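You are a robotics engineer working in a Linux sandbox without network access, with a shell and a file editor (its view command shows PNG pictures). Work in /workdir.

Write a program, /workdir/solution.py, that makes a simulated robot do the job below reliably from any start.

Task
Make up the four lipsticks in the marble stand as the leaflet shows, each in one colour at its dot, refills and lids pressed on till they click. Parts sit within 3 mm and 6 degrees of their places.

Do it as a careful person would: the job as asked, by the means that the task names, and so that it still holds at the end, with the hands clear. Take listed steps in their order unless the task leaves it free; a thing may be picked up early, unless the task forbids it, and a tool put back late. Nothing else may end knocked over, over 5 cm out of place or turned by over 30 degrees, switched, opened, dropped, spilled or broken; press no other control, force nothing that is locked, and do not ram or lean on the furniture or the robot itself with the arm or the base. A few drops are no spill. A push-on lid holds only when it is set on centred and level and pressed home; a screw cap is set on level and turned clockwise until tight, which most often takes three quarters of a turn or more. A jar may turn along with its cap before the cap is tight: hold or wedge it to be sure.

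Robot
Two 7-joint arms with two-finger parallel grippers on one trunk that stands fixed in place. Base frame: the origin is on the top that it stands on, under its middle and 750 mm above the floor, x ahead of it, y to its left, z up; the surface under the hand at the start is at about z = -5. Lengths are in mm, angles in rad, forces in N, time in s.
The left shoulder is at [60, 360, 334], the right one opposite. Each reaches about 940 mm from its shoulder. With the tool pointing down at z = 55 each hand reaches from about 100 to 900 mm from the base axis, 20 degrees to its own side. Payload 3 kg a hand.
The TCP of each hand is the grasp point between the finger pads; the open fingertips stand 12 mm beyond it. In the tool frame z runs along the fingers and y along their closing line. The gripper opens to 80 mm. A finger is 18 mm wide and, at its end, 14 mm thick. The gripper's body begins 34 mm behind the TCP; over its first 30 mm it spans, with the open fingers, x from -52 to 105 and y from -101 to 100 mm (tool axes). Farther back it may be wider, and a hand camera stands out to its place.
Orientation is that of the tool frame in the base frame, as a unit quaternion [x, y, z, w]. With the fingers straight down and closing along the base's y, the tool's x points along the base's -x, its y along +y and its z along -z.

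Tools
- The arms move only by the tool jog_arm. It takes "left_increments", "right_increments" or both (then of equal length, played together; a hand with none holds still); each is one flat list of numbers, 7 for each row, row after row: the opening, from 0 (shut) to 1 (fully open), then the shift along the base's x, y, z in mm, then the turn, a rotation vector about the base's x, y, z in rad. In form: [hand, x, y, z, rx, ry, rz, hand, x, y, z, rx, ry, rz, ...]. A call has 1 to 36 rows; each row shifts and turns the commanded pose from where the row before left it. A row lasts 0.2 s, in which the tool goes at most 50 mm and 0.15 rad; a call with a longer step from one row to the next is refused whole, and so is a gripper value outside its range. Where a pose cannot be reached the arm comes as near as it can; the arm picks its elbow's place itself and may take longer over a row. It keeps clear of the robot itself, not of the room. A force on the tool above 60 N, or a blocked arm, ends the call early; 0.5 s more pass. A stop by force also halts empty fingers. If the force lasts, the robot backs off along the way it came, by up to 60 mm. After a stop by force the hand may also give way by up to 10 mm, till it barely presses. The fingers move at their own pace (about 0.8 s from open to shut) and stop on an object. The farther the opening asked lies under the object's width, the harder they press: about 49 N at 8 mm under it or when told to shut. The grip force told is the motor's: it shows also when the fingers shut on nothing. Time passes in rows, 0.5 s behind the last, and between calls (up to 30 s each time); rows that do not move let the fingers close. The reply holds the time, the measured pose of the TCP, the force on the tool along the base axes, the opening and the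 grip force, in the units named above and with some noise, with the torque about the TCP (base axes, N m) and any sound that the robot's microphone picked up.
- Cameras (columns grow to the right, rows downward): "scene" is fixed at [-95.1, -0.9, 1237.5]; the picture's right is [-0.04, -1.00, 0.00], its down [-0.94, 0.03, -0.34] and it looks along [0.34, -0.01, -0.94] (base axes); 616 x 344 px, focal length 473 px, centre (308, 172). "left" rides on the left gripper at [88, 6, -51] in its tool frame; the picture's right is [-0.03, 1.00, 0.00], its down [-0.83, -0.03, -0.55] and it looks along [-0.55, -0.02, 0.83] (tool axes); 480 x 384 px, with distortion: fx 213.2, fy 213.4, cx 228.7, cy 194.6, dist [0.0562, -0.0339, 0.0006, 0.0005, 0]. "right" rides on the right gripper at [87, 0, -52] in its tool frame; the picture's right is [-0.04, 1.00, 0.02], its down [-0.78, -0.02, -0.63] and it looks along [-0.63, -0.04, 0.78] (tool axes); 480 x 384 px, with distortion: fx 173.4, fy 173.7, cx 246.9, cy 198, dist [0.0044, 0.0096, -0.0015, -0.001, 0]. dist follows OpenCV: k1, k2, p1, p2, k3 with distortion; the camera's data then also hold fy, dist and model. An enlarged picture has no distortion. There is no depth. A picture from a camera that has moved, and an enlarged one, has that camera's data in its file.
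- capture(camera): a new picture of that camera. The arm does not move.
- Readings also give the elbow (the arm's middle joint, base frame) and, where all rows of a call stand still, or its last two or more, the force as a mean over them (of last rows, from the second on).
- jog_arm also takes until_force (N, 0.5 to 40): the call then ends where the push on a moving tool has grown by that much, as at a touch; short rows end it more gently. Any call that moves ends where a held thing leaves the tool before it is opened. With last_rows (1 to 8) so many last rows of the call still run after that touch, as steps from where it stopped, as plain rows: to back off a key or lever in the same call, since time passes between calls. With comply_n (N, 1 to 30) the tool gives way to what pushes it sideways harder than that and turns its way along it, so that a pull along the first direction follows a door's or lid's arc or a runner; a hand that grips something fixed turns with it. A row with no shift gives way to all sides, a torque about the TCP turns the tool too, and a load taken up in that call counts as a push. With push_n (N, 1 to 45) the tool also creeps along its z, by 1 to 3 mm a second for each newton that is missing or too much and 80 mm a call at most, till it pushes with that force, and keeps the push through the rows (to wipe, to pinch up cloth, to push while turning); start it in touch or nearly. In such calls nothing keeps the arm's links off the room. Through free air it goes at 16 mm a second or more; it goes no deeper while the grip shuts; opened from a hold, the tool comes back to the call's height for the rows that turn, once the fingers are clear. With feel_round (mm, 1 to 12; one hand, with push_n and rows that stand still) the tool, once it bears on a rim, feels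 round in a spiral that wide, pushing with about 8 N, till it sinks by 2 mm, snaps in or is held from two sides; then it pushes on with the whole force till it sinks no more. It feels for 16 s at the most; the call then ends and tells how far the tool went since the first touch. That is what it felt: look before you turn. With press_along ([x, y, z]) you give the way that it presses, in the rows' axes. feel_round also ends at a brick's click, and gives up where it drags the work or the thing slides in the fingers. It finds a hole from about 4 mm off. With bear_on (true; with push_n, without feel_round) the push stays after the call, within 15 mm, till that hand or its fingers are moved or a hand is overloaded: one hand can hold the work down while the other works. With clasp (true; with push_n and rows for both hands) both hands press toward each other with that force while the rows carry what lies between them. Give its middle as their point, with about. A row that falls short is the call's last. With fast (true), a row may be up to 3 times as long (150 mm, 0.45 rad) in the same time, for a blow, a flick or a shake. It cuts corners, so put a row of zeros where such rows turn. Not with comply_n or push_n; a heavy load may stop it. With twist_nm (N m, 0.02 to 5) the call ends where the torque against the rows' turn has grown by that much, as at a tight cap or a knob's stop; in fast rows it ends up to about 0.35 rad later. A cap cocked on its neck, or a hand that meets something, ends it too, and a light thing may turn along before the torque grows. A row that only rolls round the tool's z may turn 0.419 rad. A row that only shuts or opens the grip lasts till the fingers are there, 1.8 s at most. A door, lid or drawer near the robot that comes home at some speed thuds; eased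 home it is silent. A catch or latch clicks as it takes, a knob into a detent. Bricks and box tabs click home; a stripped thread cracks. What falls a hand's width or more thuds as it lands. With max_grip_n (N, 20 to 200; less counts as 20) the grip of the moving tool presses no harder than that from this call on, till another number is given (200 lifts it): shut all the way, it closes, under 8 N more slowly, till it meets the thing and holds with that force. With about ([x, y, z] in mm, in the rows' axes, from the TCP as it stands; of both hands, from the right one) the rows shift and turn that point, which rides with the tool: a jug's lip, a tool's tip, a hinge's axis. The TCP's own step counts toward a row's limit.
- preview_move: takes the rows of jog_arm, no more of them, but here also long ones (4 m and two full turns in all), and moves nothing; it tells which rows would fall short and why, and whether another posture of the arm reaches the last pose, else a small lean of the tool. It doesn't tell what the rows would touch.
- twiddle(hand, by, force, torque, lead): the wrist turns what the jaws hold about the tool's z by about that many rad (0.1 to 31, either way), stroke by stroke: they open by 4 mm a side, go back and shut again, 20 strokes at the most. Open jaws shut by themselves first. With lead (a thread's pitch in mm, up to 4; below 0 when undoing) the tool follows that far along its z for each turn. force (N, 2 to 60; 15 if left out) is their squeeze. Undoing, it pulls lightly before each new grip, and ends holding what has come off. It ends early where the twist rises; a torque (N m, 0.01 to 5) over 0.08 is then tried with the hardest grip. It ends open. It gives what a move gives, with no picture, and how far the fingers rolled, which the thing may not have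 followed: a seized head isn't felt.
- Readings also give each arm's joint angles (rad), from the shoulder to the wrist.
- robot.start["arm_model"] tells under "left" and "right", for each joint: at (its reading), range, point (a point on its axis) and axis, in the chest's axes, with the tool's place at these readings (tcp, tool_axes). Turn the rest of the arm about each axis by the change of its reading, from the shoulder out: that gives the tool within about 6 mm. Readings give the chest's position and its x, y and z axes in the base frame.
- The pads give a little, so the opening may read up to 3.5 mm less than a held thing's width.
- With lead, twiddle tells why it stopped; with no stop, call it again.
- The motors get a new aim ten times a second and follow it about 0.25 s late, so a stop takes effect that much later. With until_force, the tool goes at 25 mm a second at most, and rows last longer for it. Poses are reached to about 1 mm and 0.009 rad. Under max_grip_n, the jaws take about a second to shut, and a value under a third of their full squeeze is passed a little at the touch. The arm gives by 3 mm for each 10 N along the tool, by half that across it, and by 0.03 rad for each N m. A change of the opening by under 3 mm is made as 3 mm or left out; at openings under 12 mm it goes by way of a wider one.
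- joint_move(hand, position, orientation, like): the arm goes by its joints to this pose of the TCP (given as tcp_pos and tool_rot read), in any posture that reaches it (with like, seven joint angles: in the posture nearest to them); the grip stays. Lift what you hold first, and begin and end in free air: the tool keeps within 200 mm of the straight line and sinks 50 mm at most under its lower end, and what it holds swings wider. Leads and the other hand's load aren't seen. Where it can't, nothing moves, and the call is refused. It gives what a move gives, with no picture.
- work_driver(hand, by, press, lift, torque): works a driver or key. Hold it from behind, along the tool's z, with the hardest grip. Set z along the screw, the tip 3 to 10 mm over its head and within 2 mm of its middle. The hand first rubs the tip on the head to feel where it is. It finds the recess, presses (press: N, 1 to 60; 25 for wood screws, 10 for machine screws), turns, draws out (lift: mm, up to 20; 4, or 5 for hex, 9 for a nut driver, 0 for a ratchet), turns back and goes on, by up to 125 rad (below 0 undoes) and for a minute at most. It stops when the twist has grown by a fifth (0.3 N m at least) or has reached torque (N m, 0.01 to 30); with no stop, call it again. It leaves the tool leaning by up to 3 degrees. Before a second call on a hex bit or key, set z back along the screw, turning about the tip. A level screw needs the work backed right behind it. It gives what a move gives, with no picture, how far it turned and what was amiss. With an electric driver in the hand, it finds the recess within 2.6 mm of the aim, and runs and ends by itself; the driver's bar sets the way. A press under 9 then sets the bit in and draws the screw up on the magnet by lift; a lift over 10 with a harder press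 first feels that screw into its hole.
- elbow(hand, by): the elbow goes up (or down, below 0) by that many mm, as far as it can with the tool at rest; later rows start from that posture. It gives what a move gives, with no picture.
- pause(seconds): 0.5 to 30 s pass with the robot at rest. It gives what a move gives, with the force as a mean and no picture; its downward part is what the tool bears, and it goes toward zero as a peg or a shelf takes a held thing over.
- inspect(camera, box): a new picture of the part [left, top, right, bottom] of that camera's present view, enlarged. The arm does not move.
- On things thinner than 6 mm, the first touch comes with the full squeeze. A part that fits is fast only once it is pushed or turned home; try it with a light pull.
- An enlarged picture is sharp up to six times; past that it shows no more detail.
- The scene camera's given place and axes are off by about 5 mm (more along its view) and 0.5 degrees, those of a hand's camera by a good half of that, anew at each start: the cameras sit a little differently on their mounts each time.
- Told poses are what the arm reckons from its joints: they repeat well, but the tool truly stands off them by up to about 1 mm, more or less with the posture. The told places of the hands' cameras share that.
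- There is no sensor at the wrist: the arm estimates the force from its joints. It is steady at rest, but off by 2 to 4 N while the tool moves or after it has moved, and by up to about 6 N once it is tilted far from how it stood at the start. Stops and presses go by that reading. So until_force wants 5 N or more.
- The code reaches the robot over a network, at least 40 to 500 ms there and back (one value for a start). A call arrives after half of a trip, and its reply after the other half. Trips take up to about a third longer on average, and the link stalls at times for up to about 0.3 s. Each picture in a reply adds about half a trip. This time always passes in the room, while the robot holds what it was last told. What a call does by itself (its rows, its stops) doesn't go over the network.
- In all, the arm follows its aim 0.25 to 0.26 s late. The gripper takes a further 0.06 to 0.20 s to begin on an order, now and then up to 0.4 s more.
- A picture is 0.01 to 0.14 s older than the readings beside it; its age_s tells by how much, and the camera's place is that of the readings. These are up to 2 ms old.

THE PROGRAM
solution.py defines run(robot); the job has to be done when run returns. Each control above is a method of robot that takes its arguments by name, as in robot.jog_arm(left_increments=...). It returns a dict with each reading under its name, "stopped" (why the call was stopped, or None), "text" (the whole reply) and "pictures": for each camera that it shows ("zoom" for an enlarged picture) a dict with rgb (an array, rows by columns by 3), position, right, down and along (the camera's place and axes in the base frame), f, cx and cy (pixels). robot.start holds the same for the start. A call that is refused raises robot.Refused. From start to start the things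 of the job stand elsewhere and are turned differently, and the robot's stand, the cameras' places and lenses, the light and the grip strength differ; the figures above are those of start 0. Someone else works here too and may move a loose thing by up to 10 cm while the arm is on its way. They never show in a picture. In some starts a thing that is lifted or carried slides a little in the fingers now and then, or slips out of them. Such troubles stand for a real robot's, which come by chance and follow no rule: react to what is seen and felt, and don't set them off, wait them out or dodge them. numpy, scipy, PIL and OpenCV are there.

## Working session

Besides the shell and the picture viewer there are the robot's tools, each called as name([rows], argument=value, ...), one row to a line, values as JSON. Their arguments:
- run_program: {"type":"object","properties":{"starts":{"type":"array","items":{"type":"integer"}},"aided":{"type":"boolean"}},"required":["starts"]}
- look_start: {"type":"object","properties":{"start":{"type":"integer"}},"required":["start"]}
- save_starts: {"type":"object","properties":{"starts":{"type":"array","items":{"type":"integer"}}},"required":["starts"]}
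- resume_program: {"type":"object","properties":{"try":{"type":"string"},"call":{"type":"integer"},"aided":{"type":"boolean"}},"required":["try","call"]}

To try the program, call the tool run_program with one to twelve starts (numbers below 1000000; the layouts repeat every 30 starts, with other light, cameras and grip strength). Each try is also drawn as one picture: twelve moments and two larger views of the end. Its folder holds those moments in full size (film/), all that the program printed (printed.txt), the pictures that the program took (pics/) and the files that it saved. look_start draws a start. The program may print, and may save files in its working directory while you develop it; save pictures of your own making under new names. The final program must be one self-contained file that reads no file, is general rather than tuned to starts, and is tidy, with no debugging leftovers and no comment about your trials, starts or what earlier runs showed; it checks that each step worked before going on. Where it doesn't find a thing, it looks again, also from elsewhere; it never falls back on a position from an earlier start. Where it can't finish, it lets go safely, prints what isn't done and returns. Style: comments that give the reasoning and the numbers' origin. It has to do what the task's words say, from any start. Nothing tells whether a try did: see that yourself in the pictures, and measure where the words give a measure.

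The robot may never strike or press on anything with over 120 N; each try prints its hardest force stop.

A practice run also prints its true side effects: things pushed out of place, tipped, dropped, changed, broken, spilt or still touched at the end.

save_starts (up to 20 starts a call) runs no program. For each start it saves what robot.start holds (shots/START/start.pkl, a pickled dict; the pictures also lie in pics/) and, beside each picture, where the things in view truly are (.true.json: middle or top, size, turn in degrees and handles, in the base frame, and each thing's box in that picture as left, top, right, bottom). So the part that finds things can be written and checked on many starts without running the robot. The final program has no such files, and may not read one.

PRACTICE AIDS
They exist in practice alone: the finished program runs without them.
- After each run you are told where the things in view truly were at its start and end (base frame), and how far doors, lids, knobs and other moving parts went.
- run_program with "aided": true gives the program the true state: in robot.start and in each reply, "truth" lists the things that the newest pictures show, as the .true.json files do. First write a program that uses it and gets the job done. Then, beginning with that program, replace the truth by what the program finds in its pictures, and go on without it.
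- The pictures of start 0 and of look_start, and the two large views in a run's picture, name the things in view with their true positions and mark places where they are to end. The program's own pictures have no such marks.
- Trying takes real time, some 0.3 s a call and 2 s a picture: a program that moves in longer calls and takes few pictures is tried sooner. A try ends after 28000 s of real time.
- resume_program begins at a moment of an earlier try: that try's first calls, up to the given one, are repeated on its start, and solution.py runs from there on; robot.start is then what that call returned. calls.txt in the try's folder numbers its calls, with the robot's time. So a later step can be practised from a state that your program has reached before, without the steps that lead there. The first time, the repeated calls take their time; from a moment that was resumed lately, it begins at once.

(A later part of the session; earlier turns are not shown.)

```bash
cd /workdir/dev/src && cat 70_planning.py 75_grasps.py
```

```text
# ------------------------------------------------------ reaching and travelling

# The robot's own fixed parts: the head's foot, bracket and mast, and the arms' base plates.
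TRUNK = [Box.between((-55, -52, -20), (50, 52, 110)), Box.between((-60, -28, 90), (80, 28, 145)),
         Box.between((-100, -28, 140), (14, 28, 1000)),
         Box.between((-60, 258, -20), (162, 455, 0)), Box.between((-60, -455, -20), (162, -258, 0))]
TRAVEL_GAP = 12.0     # kept from everything in moves by the joints
TRAVEL_FLOOR = 45.0   # with that gap, it clears an upright lid that was put down unseen


def least(distances, count):
    """For each of count poses, the smallest of all its distances."""
    return np.min([np.full(count, 200.0)] + [d.reshape(count, -1).min(axis=1) for d in distances if d.size], axis=0)


class Hand:
    """The shape of a gripper at some opening, with what it holds, at a row of poses."""

    def __init__(self, arm, places, axes, opening, load=None):
        self.places, self.axes = np.reshape(places, (-1, 3)), np.reshape(axes, (-1, 3, 3))
        self.fingers, self.body = finger_boxes(opening), arm.body
        tips = np.vstack([finger_points(round(opening))] + ([load.surface()] if load else []))
        # The body's shape is known less well than the fingers', so it gets 3 mm more room.
        self.extra = np.repeat([0.0, 3.0], [len(tips), len(arm.body_points)])
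        self.points = np.vstack([tips, arm.body_points]) @ self.axes.transpose(0, 2, 1) + self.places[:, None]

    def gap(self, boxes, points=np.zeros((0, 3)), radii=0.0):
        """Per pose, the free room between the hand and some boxes and points (or balls)."""
        local = (points - self.places[:, None]) @ self.axes
        return least([box.distance(self.points) - self.extra for box in boxes if box.distance(self.places).min() < 220]
                     + [box.distance(local) - radii for box in self.fingers]
                     + [box.distance(local) - radii - 3.0 for box in self.body], len(self.places))

    def gap_to(self, other):
        """The same, to another hand at one pose."""
        pose = Pose(other.places[0], other.axes[0])
        boxes = [box.carried(pose) for box in other.fingers + other.body]
        return self.gap(boxes, np.vstack([box.edges() for box in boxes]))

    def lowest(self):
        return (self.points[..., 2] - self.extra).min(axis=1)


@functools.lru_cache(maxsize=None)
def finger_points(opening):
    return np.vstack([box.edges(4) for box in finger_boxes(opening)])


def downward(place, yaw):
    """The tool pointing down, its camera looking toward that yaw."""
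    return Pose(place, frame(-UP, -heading(yaw)))


def backed(pose, distance):
    return pose.shifted(-distance * pose.R[:, 2])


class Mover:
    """Finds postures and ways for the arms that keep clear of the room and of each other."""

    def __init__(self, arms, room):
        self.arms, self.room = arms, room
        self.chance = np.random.default_rng(0)

    def partner(self, arm):
        return next(other for other in self.arms if other is not arm)

    def fixtures(self):
        return TRUNK + self.room.blocks() + ([self.room.wall()] if self.room.leaflet else [])

    def room_gap(self, hand, but=()):
        points = np.vstack([box.edges() for box in self.fixtures()] + [part.surface() for part in self.room.parts(but)])
        near = np.linalg.norm(points - hand.places[:, None], axis=-1).min(axis=0) < 170
        return hand.gap(self.fixtures(), points[near])

    def robot_gap(self, arm, joints, opening, load=None, partner_joints=None):
        """Per posture, the room left to the robot's other parts, and between the links and the room."""
        partner = self.partner(arm)
        places, axes, balls = arm.kinematics.forward(joints)
        place, axis, (others,) = partner.kinematics.forward(partner.joints if partner_joints is None else partner_joints)
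        hand, other = Hand(arm, places, axes, opening, load), Hand(partner, place, axis, partner.opening)
        radii = BALL_RADII + 8   # the balls are rough
        boxes = self.fixtures() + [box.carried(Pose(place[0], axis[0])) for box in partner.body]
        gaps = [hand.gap_to(other), hand.gap([], others, radii), hand.gap([], balls[:, :7], radii[:7]),
                np.linalg.norm(balls[:, :, None] - others, axis=-1) - radii[:, None] - BALL_RADII,
                np.linalg.norm(balls[:, 11:, None] - balls[:, None, :5], axis=-1) - radii[11:, None] - BALL_RADII[:5],
                balls[:, 6:, 2] - radii[6:] - self.room.table - TRAVEL_FLOOR]
        gaps += [box.distance(balls[:, 6:]) - radii[6:] for box in boxes]
        return least(gaps, len(places))

    def reach(self, arm, poses, opening, partner_joints=None, limit=np.inf):
        """The best posture for the first pose from which straight moves lead to the others, and its cost."""
        postures = [arm.kinematics.postures(pose) for pose in poses]
        if not all(map(len, postures)):
            return None, np.inf
        first = postures[0]
        chain = [later[np.argmin(np.linalg.norm(first[:, None] - later, axis=-1), axis=1)] for later in postures]
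        jump = np.max([np.abs(later - first).max(axis=1) for later in chain], axis=0)
        costs = (np.max([arm.kinematics.strain(later) for later in chain], axis=0) + 10 * ramp(jump, 0.4, 0.9)
                 + 0.05 * np.abs(first - arm.joints).sum(axis=1))
        for k in np.argsort(costs)[:60:3]:
            if costs[k] > min(limit, 9.0):
                break
            if self.robot_gap(arm, np.array([later[k] for later in chain]), opening, None, partner_joints).min() > 2:
                return first[k], costs[k]
        return None, np.inf

    def way_is_clear(self, arm, start, goal):
        joints = np.linspace(start, goal, int(np.abs(goal - start).max() / 0.06) + 3)
        places, axes, balls = arm.kinematics.forward(joints)
        hand = Hand(arm, places, axes, arm.opening, arm.load)
        # Until the leaflet has been found, the hands keep above its greatest height.
        floor = self.room.table + (TRAVEL_FLOOR if self.room.leaflet else 320)
        gaps = np.min([self.room_gap(hand), self.robot_gap(arm, joints, arm.opening, arm.load),
                       hand.lowest() - floor], axis=0)
        if self.partner(arm).load:
            gaps = np.minimum(gaps, hand.gap([], self.partner(arm).held.surface()))
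        # Next to a tight end of the way, the gap need only grow with the distance from it.
        needed = [gaps[end] - 1.5 + 0.06 * np.linalg.norm(hand.points - hand.points[end], axis=-1).max(axis=1)
                  for end in (0, -1)]
        return np.all(gaps >= np.minimum(TRAVEL_GAP, np.min(needed, axis=0))), gaps[-1]

    def raised(self, arm, joints, lift):
        places, axes, _ = arm.kinematics.forward(joints)
        postures = arm.kinematics.postures(Pose(places[0] + lift * UP, axes[0]))
        return min(postures, key=lambda posture: np.linalg.norm(posture - joints), default=joints)

    def detours(self, arm, goal):
        """Lists of postures to pass through, the simplest first."""
        yield []
        for lift in (50, 130, 280):
            ends = [self.raised(arm, joints, lift) for joints in (arm.joints, goal)]
            yield from (ends[1:], ends[:1], ends)
        for attempt in range(60):
            ends = [self.raised(arm, joints, self.chance.choice((0, 60, 150))) for joints in (arm.joints, goal)]
            share = self.chance.uniform(0, 1)
            middle = share * self.parked(arm) + (1 - share) * np.mean(ends, axis=0) + self.chance.normal(0, 0.01 * attempt, 7)
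            yield [ends[0], np.clip(middle, arm.kinematics.low + 0.15, arm.kinematics.high - 0.15), ends[1]]

    def travel(self, arm, goal):
        for detour in self.detours(arm, goal):
            legs = [(a, b) for a, b in zip([arm.joints, *detour], [*detour, goal]) if np.abs(a - b).max() > 0.004]
            checks = ((self.way_is_clear(arm, a, b), b is goal) for a, b in legs)
            if all(clear and (last or gap > 2) for (clear, gap), last in checks):
                break
        else:
            raise Setback(f"the {arm.hand} arm finds no clear way")
        for start, end in legs:
            # joint_move keeps the tool near a straight line, so a wide arc is given to it in pieces.
            places = arm.kinematics.forward(np.linspace(start, end, 9))[0]
            bulge = np.linalg.norm(places - np.linspace(places[0], places[-1], 9), axis=1).max()
            for joints in np.linspace(start, end, int(np.sqrt(bulge / 35)) + 2)[1:]:
                arm.take_posture(joints)

    @staticmethod
    def parked(arm):
        """High up before its own shoulder: out of the scene camera's view of the table and of the other arm's way."""
        postures = arm.kinematics.postures(downward([430, 0.9 * arm.kinematics.shoulder[1], 520], 0))
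        return postures[np.argmin(arm.kinematics.strain(postures))]

    def park(self, *arms):
        for arm in arms:
            if np.abs(arm.joints - self.parked(arm)).max() > 0.1:
                self.travel(arm, self.parked(arm))

    def choose(self, options, but=()):
        """The cheapest option that hand and arm have room for, or None.

        Sets its posture, for the first of its poses, and the widest of its openings that fits.
        """
        best, best_cost = None, np.inf
        rests = {arm: self.parked(self.partner(arm)) for arm in self.arms}
        for option in sorted(options, key=lambda option: option.cost):
            if option.cost + 0.3 > best_cost:
                break
            places, axes = [pose.p for pose in option.poses], [pose.R for pose in option.poses]
            rooms = []
            for play in option.plays:
                hand = Hand(option.arm, places, axes, option.width + 2 * play)
                gap = self.room_gap(hand, but).min() if hand.lowest().min() > self.room.table + 1 else -1
                rooms.append((min(gap, play), play))
                if gap >= play - 1 or gap < -8:
                    break
            gap, play = max(rooms)
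            cost = option.cost + 5 * ramp(gap, 5, 0) ** 2
            if gap < 1.0 or cost > best_cost:
                continue
            option.opening = option.width + 2 * play
            option.posture, effort = self.reach(option.arm, option.poses, option.opening, rests[option.arm], best_cost - cost)
            cost += effort
            if cost < best_cost and option.sequel:
                cost += option.sequel()
            if cost < best_cost:
                best, best_cost = option, cost
        if best:
            best.cost = best_cost
        return best

    def go(self, option):
        self.park(self.partner(option.arm))
        self.travel(option.arm, option.posture)


@dataclasses.dataclass
class Option:
    """One way of doing something with a hand: the poses it passes in straight moves, and its price."""

    arm: Arm
    poses: list
    cost: float = 0.0
    width: float = 0.0          # of what is between the fingers
    plays: tuple = (20.0,)      # room beside it on either side, the most wanted first
    sequel: object = None       # a function that prices what has to follow
    squeeze: float = 200.0
    opening: float = None
    posture: np.ndarray = None


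# ------------------------------------------------------ ways to hold and place

HOVER = 60.0       # a look is taken from this far before a grip
TIP_GAP = 2.5      # between the fingertips and what a part lies on
YAWS = np.radians(np.arange(0, 360, 15))
PLAYS = (7.0, 4.5, 3.0, 2.0)
LEANS = np.radians([0, 12, -12, 24, -24])


def top_grip_height(part):
    """Where the TCP is on a part held from its top: the fingertips stay 5 mm clear of what it goes into."""
    sleeve_foot = (SEATS["lid"] - SEATS["refill"]) * part.scale
    return {"case": part.length - 2, "refill": sleeve_foot + 5 + FINGERTIP, "lid": part.length - 6}[part.kind]


def top_grip(part, roll):
    return part.pose @ downward(UP * top_grip_height(part), roll)


def held_by_top(load):
    """Held so that it can be put in: foot first, with the fingertips well back from the foot."""
    return load.axis[2] > 0.85 and load.pose.local(np.zeros(3))[2] > top_grip_height(load) - (4, 4, 9)[KINDS.index(load.kind)]


def hidden_share(arm, pose, points, screens):
    eye = (pose @ arm.camera.mount).p
    return np.any([screen.hides(eye, points) for screen in screens if screen.distance(points).min() < 100]
                  + [np.zeros(len(points), bool)], axis=0).mean()


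def standing_grips(part):
    """Grips from above on a standing part: (pose, width, cost, squeeze)."""
    upright = part.axis[2] > 0
    place = part.pose.world(UP * (top_grip_height(part) if upright else 1.0))
    for yaw, lean in itertools.product(YAWS, LEANS):
        axes = frame(-part.axis if upright else part.axis, heading(yaw)) @ turn([0, lean, 0])
        yield Pose(place + 6 * abs(lean) * UP, axes), 2 * part.radius, 6 * abs(lean), 200


def lying_grips(part):
    """The same for a lying part: across its foot, across its middle, or from end to end."""
    floor = part.surface()[:, 2].min()
    down = frame(part.axis, -UP)[:, 0]

    def lowered(place, axes, width):
        """The pose with the place between the pads and the fingertips off the floor, if there is one."""
        lowest = (finger_points(round(width + 10)) @ axes[2]).min() + place[2]
        depth = max((floor + TIP_GAP - lowest) / -axes[2, 2], 0)
        return [Pose(place - depth * axes[:, 2], axes)] if depth < FINGERTIP - 2.5 else []

    # At the foot, the pads leave a refill's sleeve and 25 mm of the others free for the second hand.
    free_from = (SEATS["lid"] - SEATS["refill"]) * part.scale if part.kind == "refill" else part.length - 25
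    for side, lean, roll in itertools.product((-1, 1), LEANS, np.radians([0, 7, -7, 13, -13])):
        axes = turn(part.axis * roll) @ frame(down, side * part.axis) @ turn([0, lean, 0])
        for height in (min(free_from - PAD_HALF - 2.5 - 8 * abs(lean), 8.0), 0.48 * part.length):
            width = 2 * part.radius_at(height + 4)
            for pose in lowered(part.pose.world(UP * height), axes, width):
                yield pose, width, 4 * abs(lean) + 10 * abs(roll) + 0.3 * (side > 0) + 3 * (height > 10), 200
    # Where no finger fits beside a part, it is taken by its ends, with the lightest grip for the bullet's sake.
    for side, lean, aside in itertools.product((-1, 1), LEANS, (0, 2.5, -2.5, 4.5, -4.5)):
        axes = frame(down, side * np.cross(part.axis, down)) @ turn([0, lean, 0])
        for pose in lowered(part.middle + aside * axes[:, 0], axes, part.length):
            yield pose, part.length, 10 + 4 * abs(lean) + 0.4 * abs(aside), 20


class Planner:
    """Chooses grips, handovers and places."""

    def __init__(self, mover):
        self.mover, self.room = mover, mover.room
        self.spurned = []   # poses at which something went wrong; others are preferred from then on

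    def grudge(self, pose):
        return 2.5 * sum(pose.near(bad, 15, 0.6) for bad in self.spurned)

    def view(self, place, heights, arms=None, yaws=YAWS):
        """A pose from which a hand's camera sees the place in the middle of its picture."""
        options = []
        for arm, (rank, height), yaw in itertools.product(arms or self.mover.arms, enumerate(heights), yaws):
            lens = arm.camera.mount.p
            # 30 degrees off the vertical, the parts show their sides and their gold does not glare.
            back = (height - lens[2]) * np.tan(np.radians(30)) - lens[0]
            options.append(Option(arm, [downward(place + height * UP - back * heading(yaw), yaw)], 0.7 * rank,
                                  plays=(arm.opening / 2,)))
        return self.mover.choose(options)

    def grasp(self, part):
        """Poses: for the look, the grip, and lifted."""
        screens, sequels = self.room.blocks() + self.room.parts([part.key]), {}

        def sequel(arm, pose, width):
            load = part.at(pose.inverse() @ part.pose)
            name = (arm, round(width), *np.round(load.axis, 1), round(load.pose.local(np.zeros(3))[2] / 3))
            if name not in sequels:
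                if held_by_top(load):
                    insertion = self.insertion(arm, load)
                    sequels[name] = min(0.5 * insertion.cost, 5) if insertion else 6
                else:
                    sequels[name] = 0 if self.handover_rolls(arm, load, width) else 4
            return sequels[name] + 4 * hidden_share(arm, backed(pose, HOVER), part.surface()[18::3], screens)

        grips = standing_grips(part) if abs(part.axis[2]) > 0.75 else lying_grips(part)
        return self.mover.choose([
            Option(arm, [backed(pose, HOVER), pose, pose.shifted(20 * UP), pose.shifted(75 * UP)], cost + self.grudge(pose),
                   width, PLAYS, functools.partial(sequel, arm, pose, width), squeeze)
            for pose, width, cost, squeeze in grips for arm in self.mover.arms], but=[part.key])

    def handover_rolls(self, giver, load, width):
        """The other hand's grips on the top of the load, in the giver's frame, that leave room between the hands."""
        grips = [top_grip(load.at(Pose(load.pose.p, frame(load.axis, [0, 1, 0]))), roll) for roll in YAWS[::2]]
        poses = [backed(grip, back) for grip in grips for back in (0, HOVER / 2, HOVER)]
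        places, axes = [pose.p for pose in poses], [pose.R for pose in poses]
        gaps = least([Hand(self.mover.partner(giver), places, axes, 2 * (load.radius + play)).gap_to(
            Hand(giver, np.zeros(3), np.eye(3), width + 2 * play)) for play in (0, PLAYS[0])], len(grips))
        return [grip for grip, gap in zip(grips, gaps) if gap > 3.5] if abs(load.axis[1]) < 0.5 else []

    def handover(self, giver):
        """Postures for the giver and, a little before its grip, the taker; or None."""
        taker, load = self.mover.partner(giver), giver.load
        grips = self.handover_rolls(giver, load, giver.load_width)
        side = np.sign(taker.kinematics.shoulder[1])
        # The tool is to point down as far as the part's direction lets it; a coaxial one may roll freely.
        in_hand = [Pose(load.middle, frame(load.axis, down))
                   for down in ([UP] if abs(load.axis[2]) < 0.97 else ROUND[::9])]

        def strain(arm, pose):
            return arm.kinematics.strain(arm.kinematics.postures(pose)).min(initial=20)

        meetings = []
        # Low is preferred: a part that slips then does not roll far.
        for hold, x, y, z, yaw, rise in itertools.product(in_hand, (300, 380, 460), (-70, 70), (150, 220, 320),
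                                                          (-0.5, 0, 0.5), (0.0, 0.45, 0.8)):
            toward = np.cos(rise) * heading(side * np.pi / 2 + yaw) + np.sin(rise) * UP
            pose = Pose([x, y, self.room.table + z], frame(toward, -UP)) @ hold.inverse()
            cost = strain(giver, pose) + z / 150 + np.linalg.norm(pose.p - giver.pose.p) / 1000
            if cost < 7:
                meetings += [(cost + strain(taker, backed(pose @ grip, HOVER / 2)), pose, pose @ grip) for grip in grips]
        for cost, give, take in sorted(meetings, key=lambda meeting: meeting[0])[:400]:
            paths = {giver: [give, backed(give, 40)], taker: [backed(take, HOVER), take]}
            hands = [Hand(arm, [pose.p for pose in path], [pose.R for pose in path], 40) for arm, path in paths.items()]
            if any(min(self.mover.room_gap(hand).min(), hand.lowest().min() - self.room.table - TRAVEL_FLOOR) < 20
                   for hand in hands):
                continue
            giving = self.mover.reach(giver, paths[giver], giver.opening, self.mover.parked(taker), 5)[0]
            taking = None if giving is None else self.mover.reach(taker, paths[taker], 40, giving, 5)[0]
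            if taking is not None:
                return giving, taking
        return None

    def mouth(self, part):
        """How far over its seat a part's foot is when it first meets the hole, the case or the bullet."""
        kind = KINDS.index(part.kind)
        below = self.room.stand.seat(KINDS[kind - 1], part.colour)
        top = below.pose.p[2] + below.length if kind else self.room.stand.pose.p[2]
        return top - self.room.stand.seat(*part.key).pose.p[2]

    def insertion(self, arm, load):
        """Poses: for the look from over the seat, half way, and home."""
        seat, others = self.room.stand.seat(*load.key), self.room.parts([load.key])
        tallest = max([self.room.table + TRAVEL_FLOOR + 5] + [part.pose.p[2] + part.length for part in self.room.seated_parts()])
        # From 22 mm up, the part does not hide the mouth from the camera.
        lift = max(self.mouth(load) + 22, tallest + 10 - seat.pose.p[2])
        marks = seat.pose.world(self.mouth(load) * UP / 2 + 15 * ROUND[::6])
        screens = [part for part in others if part.colour != load.colour]
        options = []
        for yaw in YAWS:
            home = setting_down(load, seat.pose.p, UP, downward(seat.pose.p, yaw).R)
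            above = home.shifted(lift * UP)
            options.append(Option(arm, [above, home.shifted(20 * UP), home],
                                  2 * hidden_share(arm, above, marks, screens) + self.grudge(home), 2 * load.radius, (5.0, 3.0)))
        return self.mover.choose(options, but=[load.key])

    def free_place(self, arm):
        """Poses over and at a place on the table with room all round the held part."""
        load, room = arm.load, self.room
        spots = np.array(list(itertools.product(range(180, 520, 20), range(-320, 321, 20), [room.table + 10])))
        free = np.min([solid.distance(spots) for solid in self.mover.fixtures() + room.parts()], axis=0)
        free = np.minimum(free, room.leaflet.box.distance(spots) - 45)
        costs = 6 * ramp(free, 75, 35) + np.linalg.norm(spots - arm.pose.p, axis=1) / 300 + 2 * ramp(spots[:, 0], 300, 150)
        options = []
        for k, yaw in itertools.product([k for k in np.argsort(costs)[:60:3] if free[k] > 35], YAWS[::2]):
            axes = downward(spots[k], yaw).R
            axis = axes @ load.axis
            axis = np.sign(axis[2]) * UP if abs(axis[2]) > 0.75 else unit(axis * [1, 1, 0])
            middle = [*spots[k, :2], room.table + (load.length / 2 if axis[2] else load.radius)]
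            pose = setting_down(load, middle - axis * load.length / 2, axis, axes)
            pose = pose.shifted(UP * max(room.table + 1.5 - Hand(arm, pose.p, pose.R, arm.load_width + 12).lowest()[0], 0))
            options.append(Option(arm, [pose.shifted(75 * UP), pose], costs[k], arm.load_width, (6.0,)))
        return self.mover.choose(options)


def setting_down(load, foot, axis, axes):
    """The tool pose, turned as little as may be from the axes, that gives a held part that foot and axis."""
    axes = swing(axes @ load.axis, axis) @ axes
    return Pose(foot - axes @ load.pose.p, axes)
```

```bash
cd /workdir/dev/src && cat 80_eyes.py 90_job.py
```

```text
# ------------------------------------------------------------------- looking

WORK_AREA = np.array([(-60.0, -600.0), (720.0, 600.0)])   # all of the table that the arms can work on
TABLE_TINT = (0.97, 1.0, 1.04)                            # the grey table, next to the marble's white
TIP_REACH = FINGERTIP + 0.4                               # the TCP over a surface when a touch stops it


def spread(low, high, z, step):
    return np.array(list(itertools.product(np.arange(low[0], high[0], step), np.arange(low[1], high[1], step), [z])))


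def marble(stand):
    return stand.pose.world(spread((-100, -28), (100, 28), 0, 4) * stand.scale)


class Eyes:
    """Keeps the room's model true to what the cameras see."""

    def __init__(self, link, planner):
        self.planner, self.mover, self.room = planner, planner.mover, planner.room
        self.scene = Camera(link, "scene")

    def overview(self, camera):
        return camera.tiles(spread(*WORK_AREA, self.room.table, 40), 0.85)

    def top_view(self, pictures, middle=None, radius=0.0):
        if middle is None:
            return TopView(pictures, *WORK_AREA, self.room.table + 10, 0.8)
        return TopView(pictures, middle[:2] - radius, middle[:2] + radius, self.room.table + 10, 0.6 if radius < 150 else 0.8)

    def go_and_see(self, place, heights, arms=None, yaws=YAWS):
        """Bring a hand's camera over a place. Returns that arm, or None if none gets there."""
        option = self.planner.view(place, heights, arms, yaws)
        if option:
            self.mover.go(option)
        return option and option.arm

    def note_blocks(self, view):
        room = self.room
        room.stand = room.stand or find_stand(view, room)
        room.leaflet = room.leaflet or find_leaflet(view, room)
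        if room.stand and room.leaflet:
            room.rack = find_rack(view, room) or room.rack

    def note_stand(self, seen):
        """It may have been moved, but not up or down."""
        self.room.stand = seen.at(Pose([*seen.pose.p[:2], self.room.stand.pose.p[2]], frame(UP, seen.pose.R[:, 0])))

    def note_parts(self, view):
        """Parts that are wholly in the view replace what was known of them and of their places."""
        noted = []
        for key, (part, _) in find_parts(view, self.room).items():
            columns, rows = np.int32(np.clip(view.project(part.surface()), 0, view.size - 1)).T
            if np.mean(view.valid[rows, columns] & view.shows(part.surface())) > 0.9 and key not in self.room.seated:
                self.room.loose = {other.key: other for other in self.room.loose.values() if part.distance(other.middle) > 4}
                self.room.loose[key] = part
                noted.append(key)
        return noted

    def get_to_know(self):
        """Find everything, and measure the cameras, the set's scale and the table's height."""
        room, middle = self.room, spread((150, -300), (450, 300), self.room.table, 10)
        room.stand = room.leaflet = room.rack = None
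        self.mover.park(*self.mover.arms)
        tiles = self.overview(self.scene)
        self.scene.balance(tiles, middle, TABLE_TINT)
        view = self.top_view(tiles)
        self.note_blocks(view)
        for arm in self.mover.arms:
            if not (room.stand and room.leaflet and room.rack) and self.go_and_see(np.array([400.0, 0, 0]), [400], [arm], [0]):
                pictures = self.overview(arm.camera)
                arm.camera.balance(pictures, middle, TABLE_TINT)
                self.note_blocks(self.top_view(pictures))
        if not (room.stand and room.leaflet):
            raise Setback("the stand or the leaflet is not to be seen")
        self.note_parts(view)
        self.calibrate_hands()

        self.mover.park(*self.mover.arms)
        picture = self.scene.look_at(ball(room.stand.middle, 160))
        seen = find_stand(self.top_view([picture], room.stand.middle, 200), room)
        if seen:
            self.scene.balance(tiles + [picture], marble(seen))
            self.scene.correction = scene_correction(picture.pose, seen, room.stand)
            for tile in tiles:
                tile.pose = tile.pose @ self.scene.correction
            view = self.top_view(tiles)
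            room.leaflet, room.loose = find_leaflet(view, room) or room.leaflet, {}
            self.note_blocks(view)
            self.note_parts(view)

    def calibrate_hands(self):
        """Each hand looks at the stand from high up, then from lower down and turned either way."""
        room, views = self.room, []
        for arm in self.mover.arms:
            facing = np.arctan2(*(room.stand.middle - arm.kinematics.shoulder)[1::-1])
            for heights, turns in (((230, 190), (0, -0.4, 0.4)), ((115, 160), (1.3, 1.0, 1.6)), ((115, 160), (-1.3, -1.0, -1.6))):
                if self.go_and_see(room.stand.middle, heights, [arm], facing + np.array(turns)):
                    picture, seen = self.sight_stand(arm)
                    views.append((arm.hand, picture, seen))
                    room.stand = seen
        corrections, stand, worst = calibrate(views, room.stand, self.touch_stand(self.mover.arms[-1]))
        if worst > 2.5 or len(views) < 5:
            raise Setback("the hands' views of the stand do not agree")
        room.stand, room.table = stand, stand.pose.p[2] - Stand.SIZE[2] * stand.scale
        for arm in self.mover.arms:
            arm.camera.correction = corrections[arm.hand]

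    def sight_stand(self, arm):
        for radius in (130, 300):
            middle = self.room.stand.middle
            picture = arm.camera.look_at(middle + (self.room.stand.box.edges() - middle) * radius / 115,
                                         middle + (radius - 80) * ROUND)
            if not self.room.seated:
                arm.camera.balance([picture], marble(self.room.stand))
            seen = find_stand(self.top_view([picture], middle, radius + 15), self.room)
            if seen:
                return picture, fit(seen, picture, (5, 5, 5, 0.005, 0.005, 0.03), 2.0, self.room.seated_parts())[0]
        raise Lost("the stand is not where it was")

    def touch_stand(self, arm):
        """The height of the stand's top, by a light touch of the shut fingers between its dots."""
        spot = self.room.stand.pose.world([0, -8, TIP_REACH])
        option = self.mover.choose([Option(arm, [downward(spot + lift * UP, yaw) for lift in (70, 8)], plays=(5.0,))
                                    for yaw in YAWS])
        if not option:
            raise Setback("there is no room to touch the stand")
        arm.set_opening(0)
        self.mover.go(option)
        arm.line(Pose(spot + 20 * UP, option.poses[0].R))
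        left = arm.feel_to(Pose(spot - 18 * UP, option.poses[0].R), 2.0)
        top = arm.pose.p[2] - TIP_REACH
        arm.line(option.poses[0])
        arm.set_opening(FULL_OPENING / 2)
        if left < 1.5:
            raise Setback("the fingers did not meet the stand")
        return top

    def survey(self):
        """With the arms out of the way, all things anew from the scene camera."""
        self.mover.park(*self.mover.arms)
        view = self.top_view(self.overview(self.scene))
        seen = find_stand(view, self.room)
        if seen and not seen.pose.near(self.room.stand.pose, 8, 0.02):
            self.note_stand(seen)
        self.note_blocks(view)
        self.note_parts(view)

    def missing(self):
        there = self.room.seated | set(self.room.loose) | {arm.load.key for arm in self.mover.arms if arm.load}
        return set(itertools.product(KINDS, range(4))) - there

    def look_round(self, place):
        place = np.array([*place[:2], self.room.table])
        arm = self.go_and_see(place, (210, 280))
        if arm:
            self.note_parts(self.top_view(arm.camera.tiles(place + 150 * ROUND, 1.0), place, 210))

    def search(self, wanted):
        """The hands look over the table, first under the scene camera, to which a case there is only a glare."""
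        spots = [(170, 120), (170, -120), (400, 0), (400, 250), (400, -250), (260, 420), (260, -400),
                 (20, 150), (20, -150), (580, 400), (580, -330)]
        for spot in sorted(spots, key=lambda spot: np.linalg.norm(spot - self.scene.pose.p[:2] - [150, 0])):
            if wanted & self.missing():
                self.look_round(spot)

    def look_closely(self, arm, key):
        """The part before the hand, to a fraction of a millimetre, and its neighbours."""
        room, expected = self.room, self.room.loose[key]
        picture = arm.camera.look_at(ball(expected.middle, 55))
        if room.rack and room.rack.box.distance(expected.middle) < 45:
            rack, support = fit(room.rack, picture, (2, 2, 0, 0, 0, 0.01), 4.0, room.parts() + [room.stand.box])
            room.rack = rack if support > 0.5 else room.rack
        del room.loose[key]
        known = key in self.note_parts(self.top_view([picture], expected.middle, 110))
        if known or all(other.distance(expected.middle) > 4 for other in room.loose.values()):
            part, support = fit(room.loose.get(key, expected), picture, (3, 3, 0.4, 0.02, 0.02, 0.1), 2.0 if known else 5.0,
                                room.blocks() + room.parts([key]))
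            if support > (0.3 if known else 0.6):
                room.loose[key] = part
                return
        room.loose.pop(key, None)
        self.look_round(expected.middle)
        raise Setback(f"the {expected} is not where it was")

    def see_load(self, holder, picture):
        """How the part really sits in the fingers; it may have slid or swung between the pads."""
        expected, axes = holder.held, holder.pose.R
        screens = [box.carried(holder.pose) for box in holder.blinds()]
        best, best_support = None, 0.0
        for slide in [np.zeros(3), *(7 * ROUND[::6, [0, 2, 1]])]:
            part, support = fit(expected.at(expected.pose.shifted(axes @ slide)), picture,
                                (5, 1.5, 5, 0.02, 0.2, 0.02), 4.0, screens, axes)
            if support > best_support + 0.02:
                best, best_support = part, support
            if best_support > 0.8:
                break
        if best_support < 0.45:
            raise Setback(f"the {expected} is not to be made out in the {holder.hand} hand")
        moved = np.cross(best.middle - expected.middle, unit(expected.middle - picture.pose.p))
        if np.linalg.norm(moved) < 1.5 and angle_between(best.axis, expected.axis) < 0.04:
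            # It has not slid, so the grip tells its distance from the lens as well as its size does.
            best = fit(expected, picture, (0.7, 0.7, 1.0, 0.01, 0.02, 0.01), 2.0, screens, axes)[0]
        holder.load = best.at(holder.pose.inverse() @ best.pose)

    def see_stand(self, arm, picture, screens):
        stand, support = fit(self.room.stand, picture, (4, 4, 1, 0.002, 0.002, 0.03), 5.0, screens)
        if support < 0.5:
            self.note_stand(self.sight_stand(arm)[1])
            raise Setback("the stand has been moved")
        self.note_stand(stand)
        return stand

    def see_seat(self, arm):
        """Where the held part's foot has to go. Part and seat are in one picture, so the camera's errors cancel."""
        room, (kind, colour) = self.room, arm.load.key
        hole = room.stand.seat("case", colour).middle
        picture = arm.camera.look_at(ball(hole, 48), ball(arm.held.middle, arm.load.length / 2 + 8))
        self.see_load(arm, picture)
        stand = self.see_stand(arm, picture, room.parts() + [arm.held])
        foot = stand.seat(kind, colour).pose.p
        if kind == "case":
            return foot
        # The case has nearly a millimetre of play in its hole.
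        expected = stand.seat(KINDS[KINDS.index(kind) - 1], colour)
        below, support = fit(expected, picture, (1, 1, 0, 0, 0, 0), 3.0, [stand.box, arm.held] + room.parts([expected.key]))
        if support < 0.3:
            raise Setback(f"the {expected} is not to be seen in its place")
        return foot + below.pose.p - expected.pose.p

    def sits_home(self, arm, key):
        room = self.room
        seat = room.stand.seat(*key)
        picture = arm.camera.look_at(ball(room.stand.seat("case", key[1]).middle, 48), ball(seat.middle, 36))
        stand = self.see_stand(arm, picture, room.parts() + [seat])
        seat = stand.seat(*key)
        part, support = fit(seat, picture, (1, 1, 5, 0.02, 0.02, 0), 4.0, [stand.box] + room.parts([key]))
        return support > 0.4 and part.pose.near(seat.pose, 2.5, 0.08)


# ------------------------------------------------------------------- the job

HARDEST_PRESS = 50.0   # N; a click takes up to 42, and the robot stops by itself at 60
MOST_SETBACKS = 9      # for one part


class Job:
    def __init__(self, robot):
        self.link, self.room = Link(robot), Room()
        self.arms = [Arm(self.link, hand) for hand in HANDS]
        self.mover = Mover(self.arms, self.room)
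        self.planner = Planner(self.mover)
        self.eyes = Eyes(self.link, self.planner)
        self.setbacks = collections.Counter()
        self.stale = False   # whether the whole table wants a new look

    def check_hold(self, arm):
        if arm.load and not arm.grips(arm.load_width):
            part = arm.load
            arm.let_go(FULL_OPENING / 2)
            raise Setback(f"the {part} has slipped out of the {arm.hand} hand")

    def pick(self, key):
        """Take a loose part, by a grip chosen anew after a close look at it."""
        for looks in range(4):
            option = self.planner.grasp(self.room.loose[key])
            if not option:
                raise Blocked(f"there is no room to grip the {self.room.loose[key]}")
            arm, (hover, grip, clear, lifted) = option.arm, option.poses
            arm.let_go(option.opening)
            if looks and arm.pose.near(hover, 20, 0.3):
                break
            self.mover.go(option)
            if looks < 3:
                self.planner.spurned.append(grip)
                self.eyes.look_closely(arm, key)
                self.planner.spurned.pop()
        part = self.room.loose[key]
        arm.line(backed(grip, 42))
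        if arm.feel_to(grip, 5.0) < 3:
            arm.close_on(part, option.width, option.squeeze)
        if not arm.load:
            self.planner.spurned.append(grip)
            arm.let_go(option.opening)
            arm.line(hover)
            raise Setback(f"the {arm.hand} hand did not get hold of the {part}")
        del self.room.loose[key]
        for goal, step in ((clear, 5.0), (lifted, 15.0)):
            arm.line(goal, step)
        self.check_hold(arm)

    def put_down(self, arm):
        """Set the held part on a free piece of the table, from where it can be taken in a better grip."""
        option = self.planner.free_place(arm)
        if not option:
            raise Setback(f"there is no free place for the {arm.load}")
        above, down = option.poses
        self.mover.go(option)
        self.check_hold(arm)
        arm.line(down.shifted(20 * UP))
        arm.feel_to(down.shifted(-4 * UP), 2.5)
        self.room.loose[arm.load.key] = arm.held
        arm.let_go(option.opening)
        arm.line(above)

    def hand_over(self, giver):
        """A part that was taken by its foot goes to the other hand, which takes it by its top."""
        taker = self.mover.partner(giver)
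        postures = self.planner.handover(giver)
        if not postures:
            return self.put_down(giver)
        width = 2 * giver.load.radius
        self.mover.park(taker)
        taker.let_go(width + 2 * PLAYS[0])
        for arm, posture in zip((giver, taker), postures):
            self.mover.travel(arm, posture)
            self.check_hold(giver)
        hover = taker.pose
        self.eyes.see_load(giver, taker.camera.look_at(ball(giver.held.middle, 42)))
        part = giver.held
        grip = Pose(part.pose.world(UP * top_grip_height(part)), frame(-part.axis, hover.R[:, 0]))
        gap = Hand(taker, grip.p, grip.R, taker.opening).gap_to(Hand(giver, giver.pose.p, giver.pose.R, giver.opening))[0]
        if gap < 2 or not hover.near(backed(grip, HOVER), 25, 0.25):
            raise Setback(f"the {part} has shifted in the {giver.hand} hand")
        taker.line(backed(grip, 42))
        if taker.feel_to(grip, 5.0) < 3:
            taker.close_on(part, width)
        if not taker.load:
            taker.let_go(width + 2 * PLAYS[0])
            taker.line(backed(grip, HOVER))
            raise Setback(f"the {taker.hand} hand did not get hold of the {part}")
        giver.let_go(width + 2 * PLAYS[1])
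        giver.line(backed(giver.pose, 40))
        self.check_hold(taker)

    def press(self, arm, heard, unloaded):
        """Push down, 2 mm and so about 7 N more each time, until it clicks; then take the push off."""
        def clicked():
            return any("snap" in sound or "click" in sound for sound in self.link.sounds[heard:])

        def push():
            return arm.force[2] - unloaded

        for _ in range(12):
            if clicked() or push() > HARDEST_PRESS - 3:
                break
            arm.jog(-2 * UP, np.zeros(3), 2, rest=2)
        arm.jog(UP * max(push() - 2, 0) / STIFFNESS, np.zeros(3), 3)
        return clicked()

    def insert(self, arm):
        part, option = arm.load, self.planner.insertion(arm, arm.load)
        if not option:
            return self.put_down(arm)
        above, _, planned = option.poses
        self.mover.go(option)
        self.check_hold(arm)
        self.planner.spurned.append(planned)
        foot = self.eyes.see_seat(arm)
        home = setting_down(arm.load, foot, UP, planned.R)
        if not (held_by_top(arm.load) and home.near(planned, 5, 0.06)):
            self.planner.spurned.pop()
            raise Setback(f"the {part} has shifted in the {arm.hand} hand")
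        mouth = self.planner.mouth(part)
        arm.line(home.shifted((mouth + 10) * UP))
        arm.line(home.shifted((mouth + 3) * UP), 4.0, rest=2)
        self.check_hold(arm)
        heard, unloaded = len(self.link.sounds), arm.force[2]
        arm.feel_to(home.shifted(-4 * UP), 2.5)
        # Holes, cases and sleeves are all over 14 mm deep; the clicks lie in the last few.
        gone_in = arm.pose.p[2] - home.p[2] < (3 if part.kind == "case" else 9)
        if not gone_in or (part.kind != "case" and not self.press(arm, heard, unloaded)):
            arm.line(Pose([*arm.pose.p[:2], above.p[2]], arm.pose.R), 8.0)
            raise Setback(f"the {part} did not " + ("click" if gone_in else "go in"))
        arm.let_go(option.opening)
        self.planner.spurned.pop()
        self.room.seated.add(part.key)
        arm.line(arm.pose.shifted(HOVER * UP), 12.0)
        if not self.eyes.sits_home(arm, part.key):
            self.room.seated.remove(part.key)
            raise Setback(f"the {part} does not sit in its place")

    def next_part(self, keys):
        """Lying parts next to the stand go first, before tall ones in it are in the hand's way."""
        def rank(key):
            part = self.room.loose[key]
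            option = self.planner.grasp(part)
            return (not option, self.setbacks[key] // 3, bool(option) and option.squeeze < 200,
                    abs(part.axis[2]) > 0.75, self.room.stand.box.distance(part.middle))
        return min(keys, key=rank)

    def bring_home(self, key):
        """From wherever the part is: take it, turn it over or shift it as needed, and put it in."""
        for _ in range(8):
            holder = next((arm for arm in self.arms if arm.load), None)
            if not holder:
                try:
                    self.pick(key)
                except Blocked:
                    self.make_room(key)
            elif holder.load.key != key or self.setbacks[key] % 4 == 3:
                self.setbacks[key] += holder.load.key == key   # a grip that keeps failing is given up once
                self.put_down(holder)
            elif held_by_top(holder.load):
                self.insert(holder)
            else:
                self.hand_over(holder)
            if key in self.room.seated:
                return
        raise Setback("no grip leads on")

    def make_room(self, key):
        part = self.room.loose[key]
        neighbours = [other for other in self.room.loose.values() if 0 < other.distance(part.middle) < 110]
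        if not neighbours:
            raise Lost(f"there is no room to grip the {part}")
        self.pick(min(neighbours, key=lambda other: other.distance(part.middle)).key)

    def find_all(self):
        """Every part has to be known, if only so that no hand runs into it."""
        wanted = {key for key in self.eyes.missing() if self.setbacks[key] < MOST_SETBACKS}
        if self.stale:
            self.eyes.survey()
            self.stale = False
        self.eyes.search(wanted)
        for key in wanted & self.eyes.missing():
            self.setbacks[key] += MOST_SETBACKS // 3
            self.stale = True

    def recover(self, setback):
        """Note what the hands still hold, and lift them clear."""
        print(f"Setback: {setback}.")
        for arm in self.arms:
            if arm.load and not arm.grips(arm.load_width):
                arm.let_go(FULL_OPENING / 2)
            if arm.pose.p[2] < self.room.table + 110:
                arm.line(Pose([*arm.pose.p[:2], self.room.table + 120], arm.pose.R))
        self.stale |= isinstance(setback, Lost) or bool(self.eyes.missing())

    def do_step(self, kind):
        """One step of the leaflet: all four parts of a kind."""
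        earlier = KINDS[:KINDS.index(kind)]
        while True:
            keys = [(kind, colour) for colour in range(4)
                    if (kind, colour) not in self.room.seated and self.setbacks[kind, colour] < MOST_SETBACKS
                    and all((below, colour) in self.room.seated for below in earlier)]
            if not keys:
                return
            key = next((arm.load.key for arm in self.arms if arm.load and arm.load.key in keys), None)
            try:
                if self.stale or not key:
                    self.find_all()
                if key or set(keys) & set(self.room.loose):
                    key = key or self.next_part([k for k in keys if k in self.room.loose])
                    self.bring_home(key)
            except Setback as setback:
                self.setbacks[key or keys[0]] += 1
                self.recover(setback)

    def prepare(self):
        for _ in range(3):
            try:
                for arm in self.arms:
                    arm.line(Pose([*arm.pose.p[:2], 400], arm.pose.R), 40.0)
                self.eyes.get_to_know()
                return True
            except Setback as setback:
                print(f"Setback: {setback}.")
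        return False

    def finish(self):
        """Leave nothing in the hands, take them clear, and tell what is not done."""
        for arm in self.arms:
            try:
                if arm.load:
                    self.put_down(arm)
                self.mover.park(arm)
            except Setback as setback:
                self.recover(setback)
        undone = [f"{COLOURS[colour]} {kind}" for kind in KINDS for colour in range(4) if (kind, colour) not in self.room.seated]
        print("Not in place: " + ", ".join(undone) + "." if undone else "All four lipsticks are made up.")


def run(robot):
    job = Job(robot)
    if job.prepare():
        for kind in KINDS:
            job.do_step(kind)
    job.finish()
```

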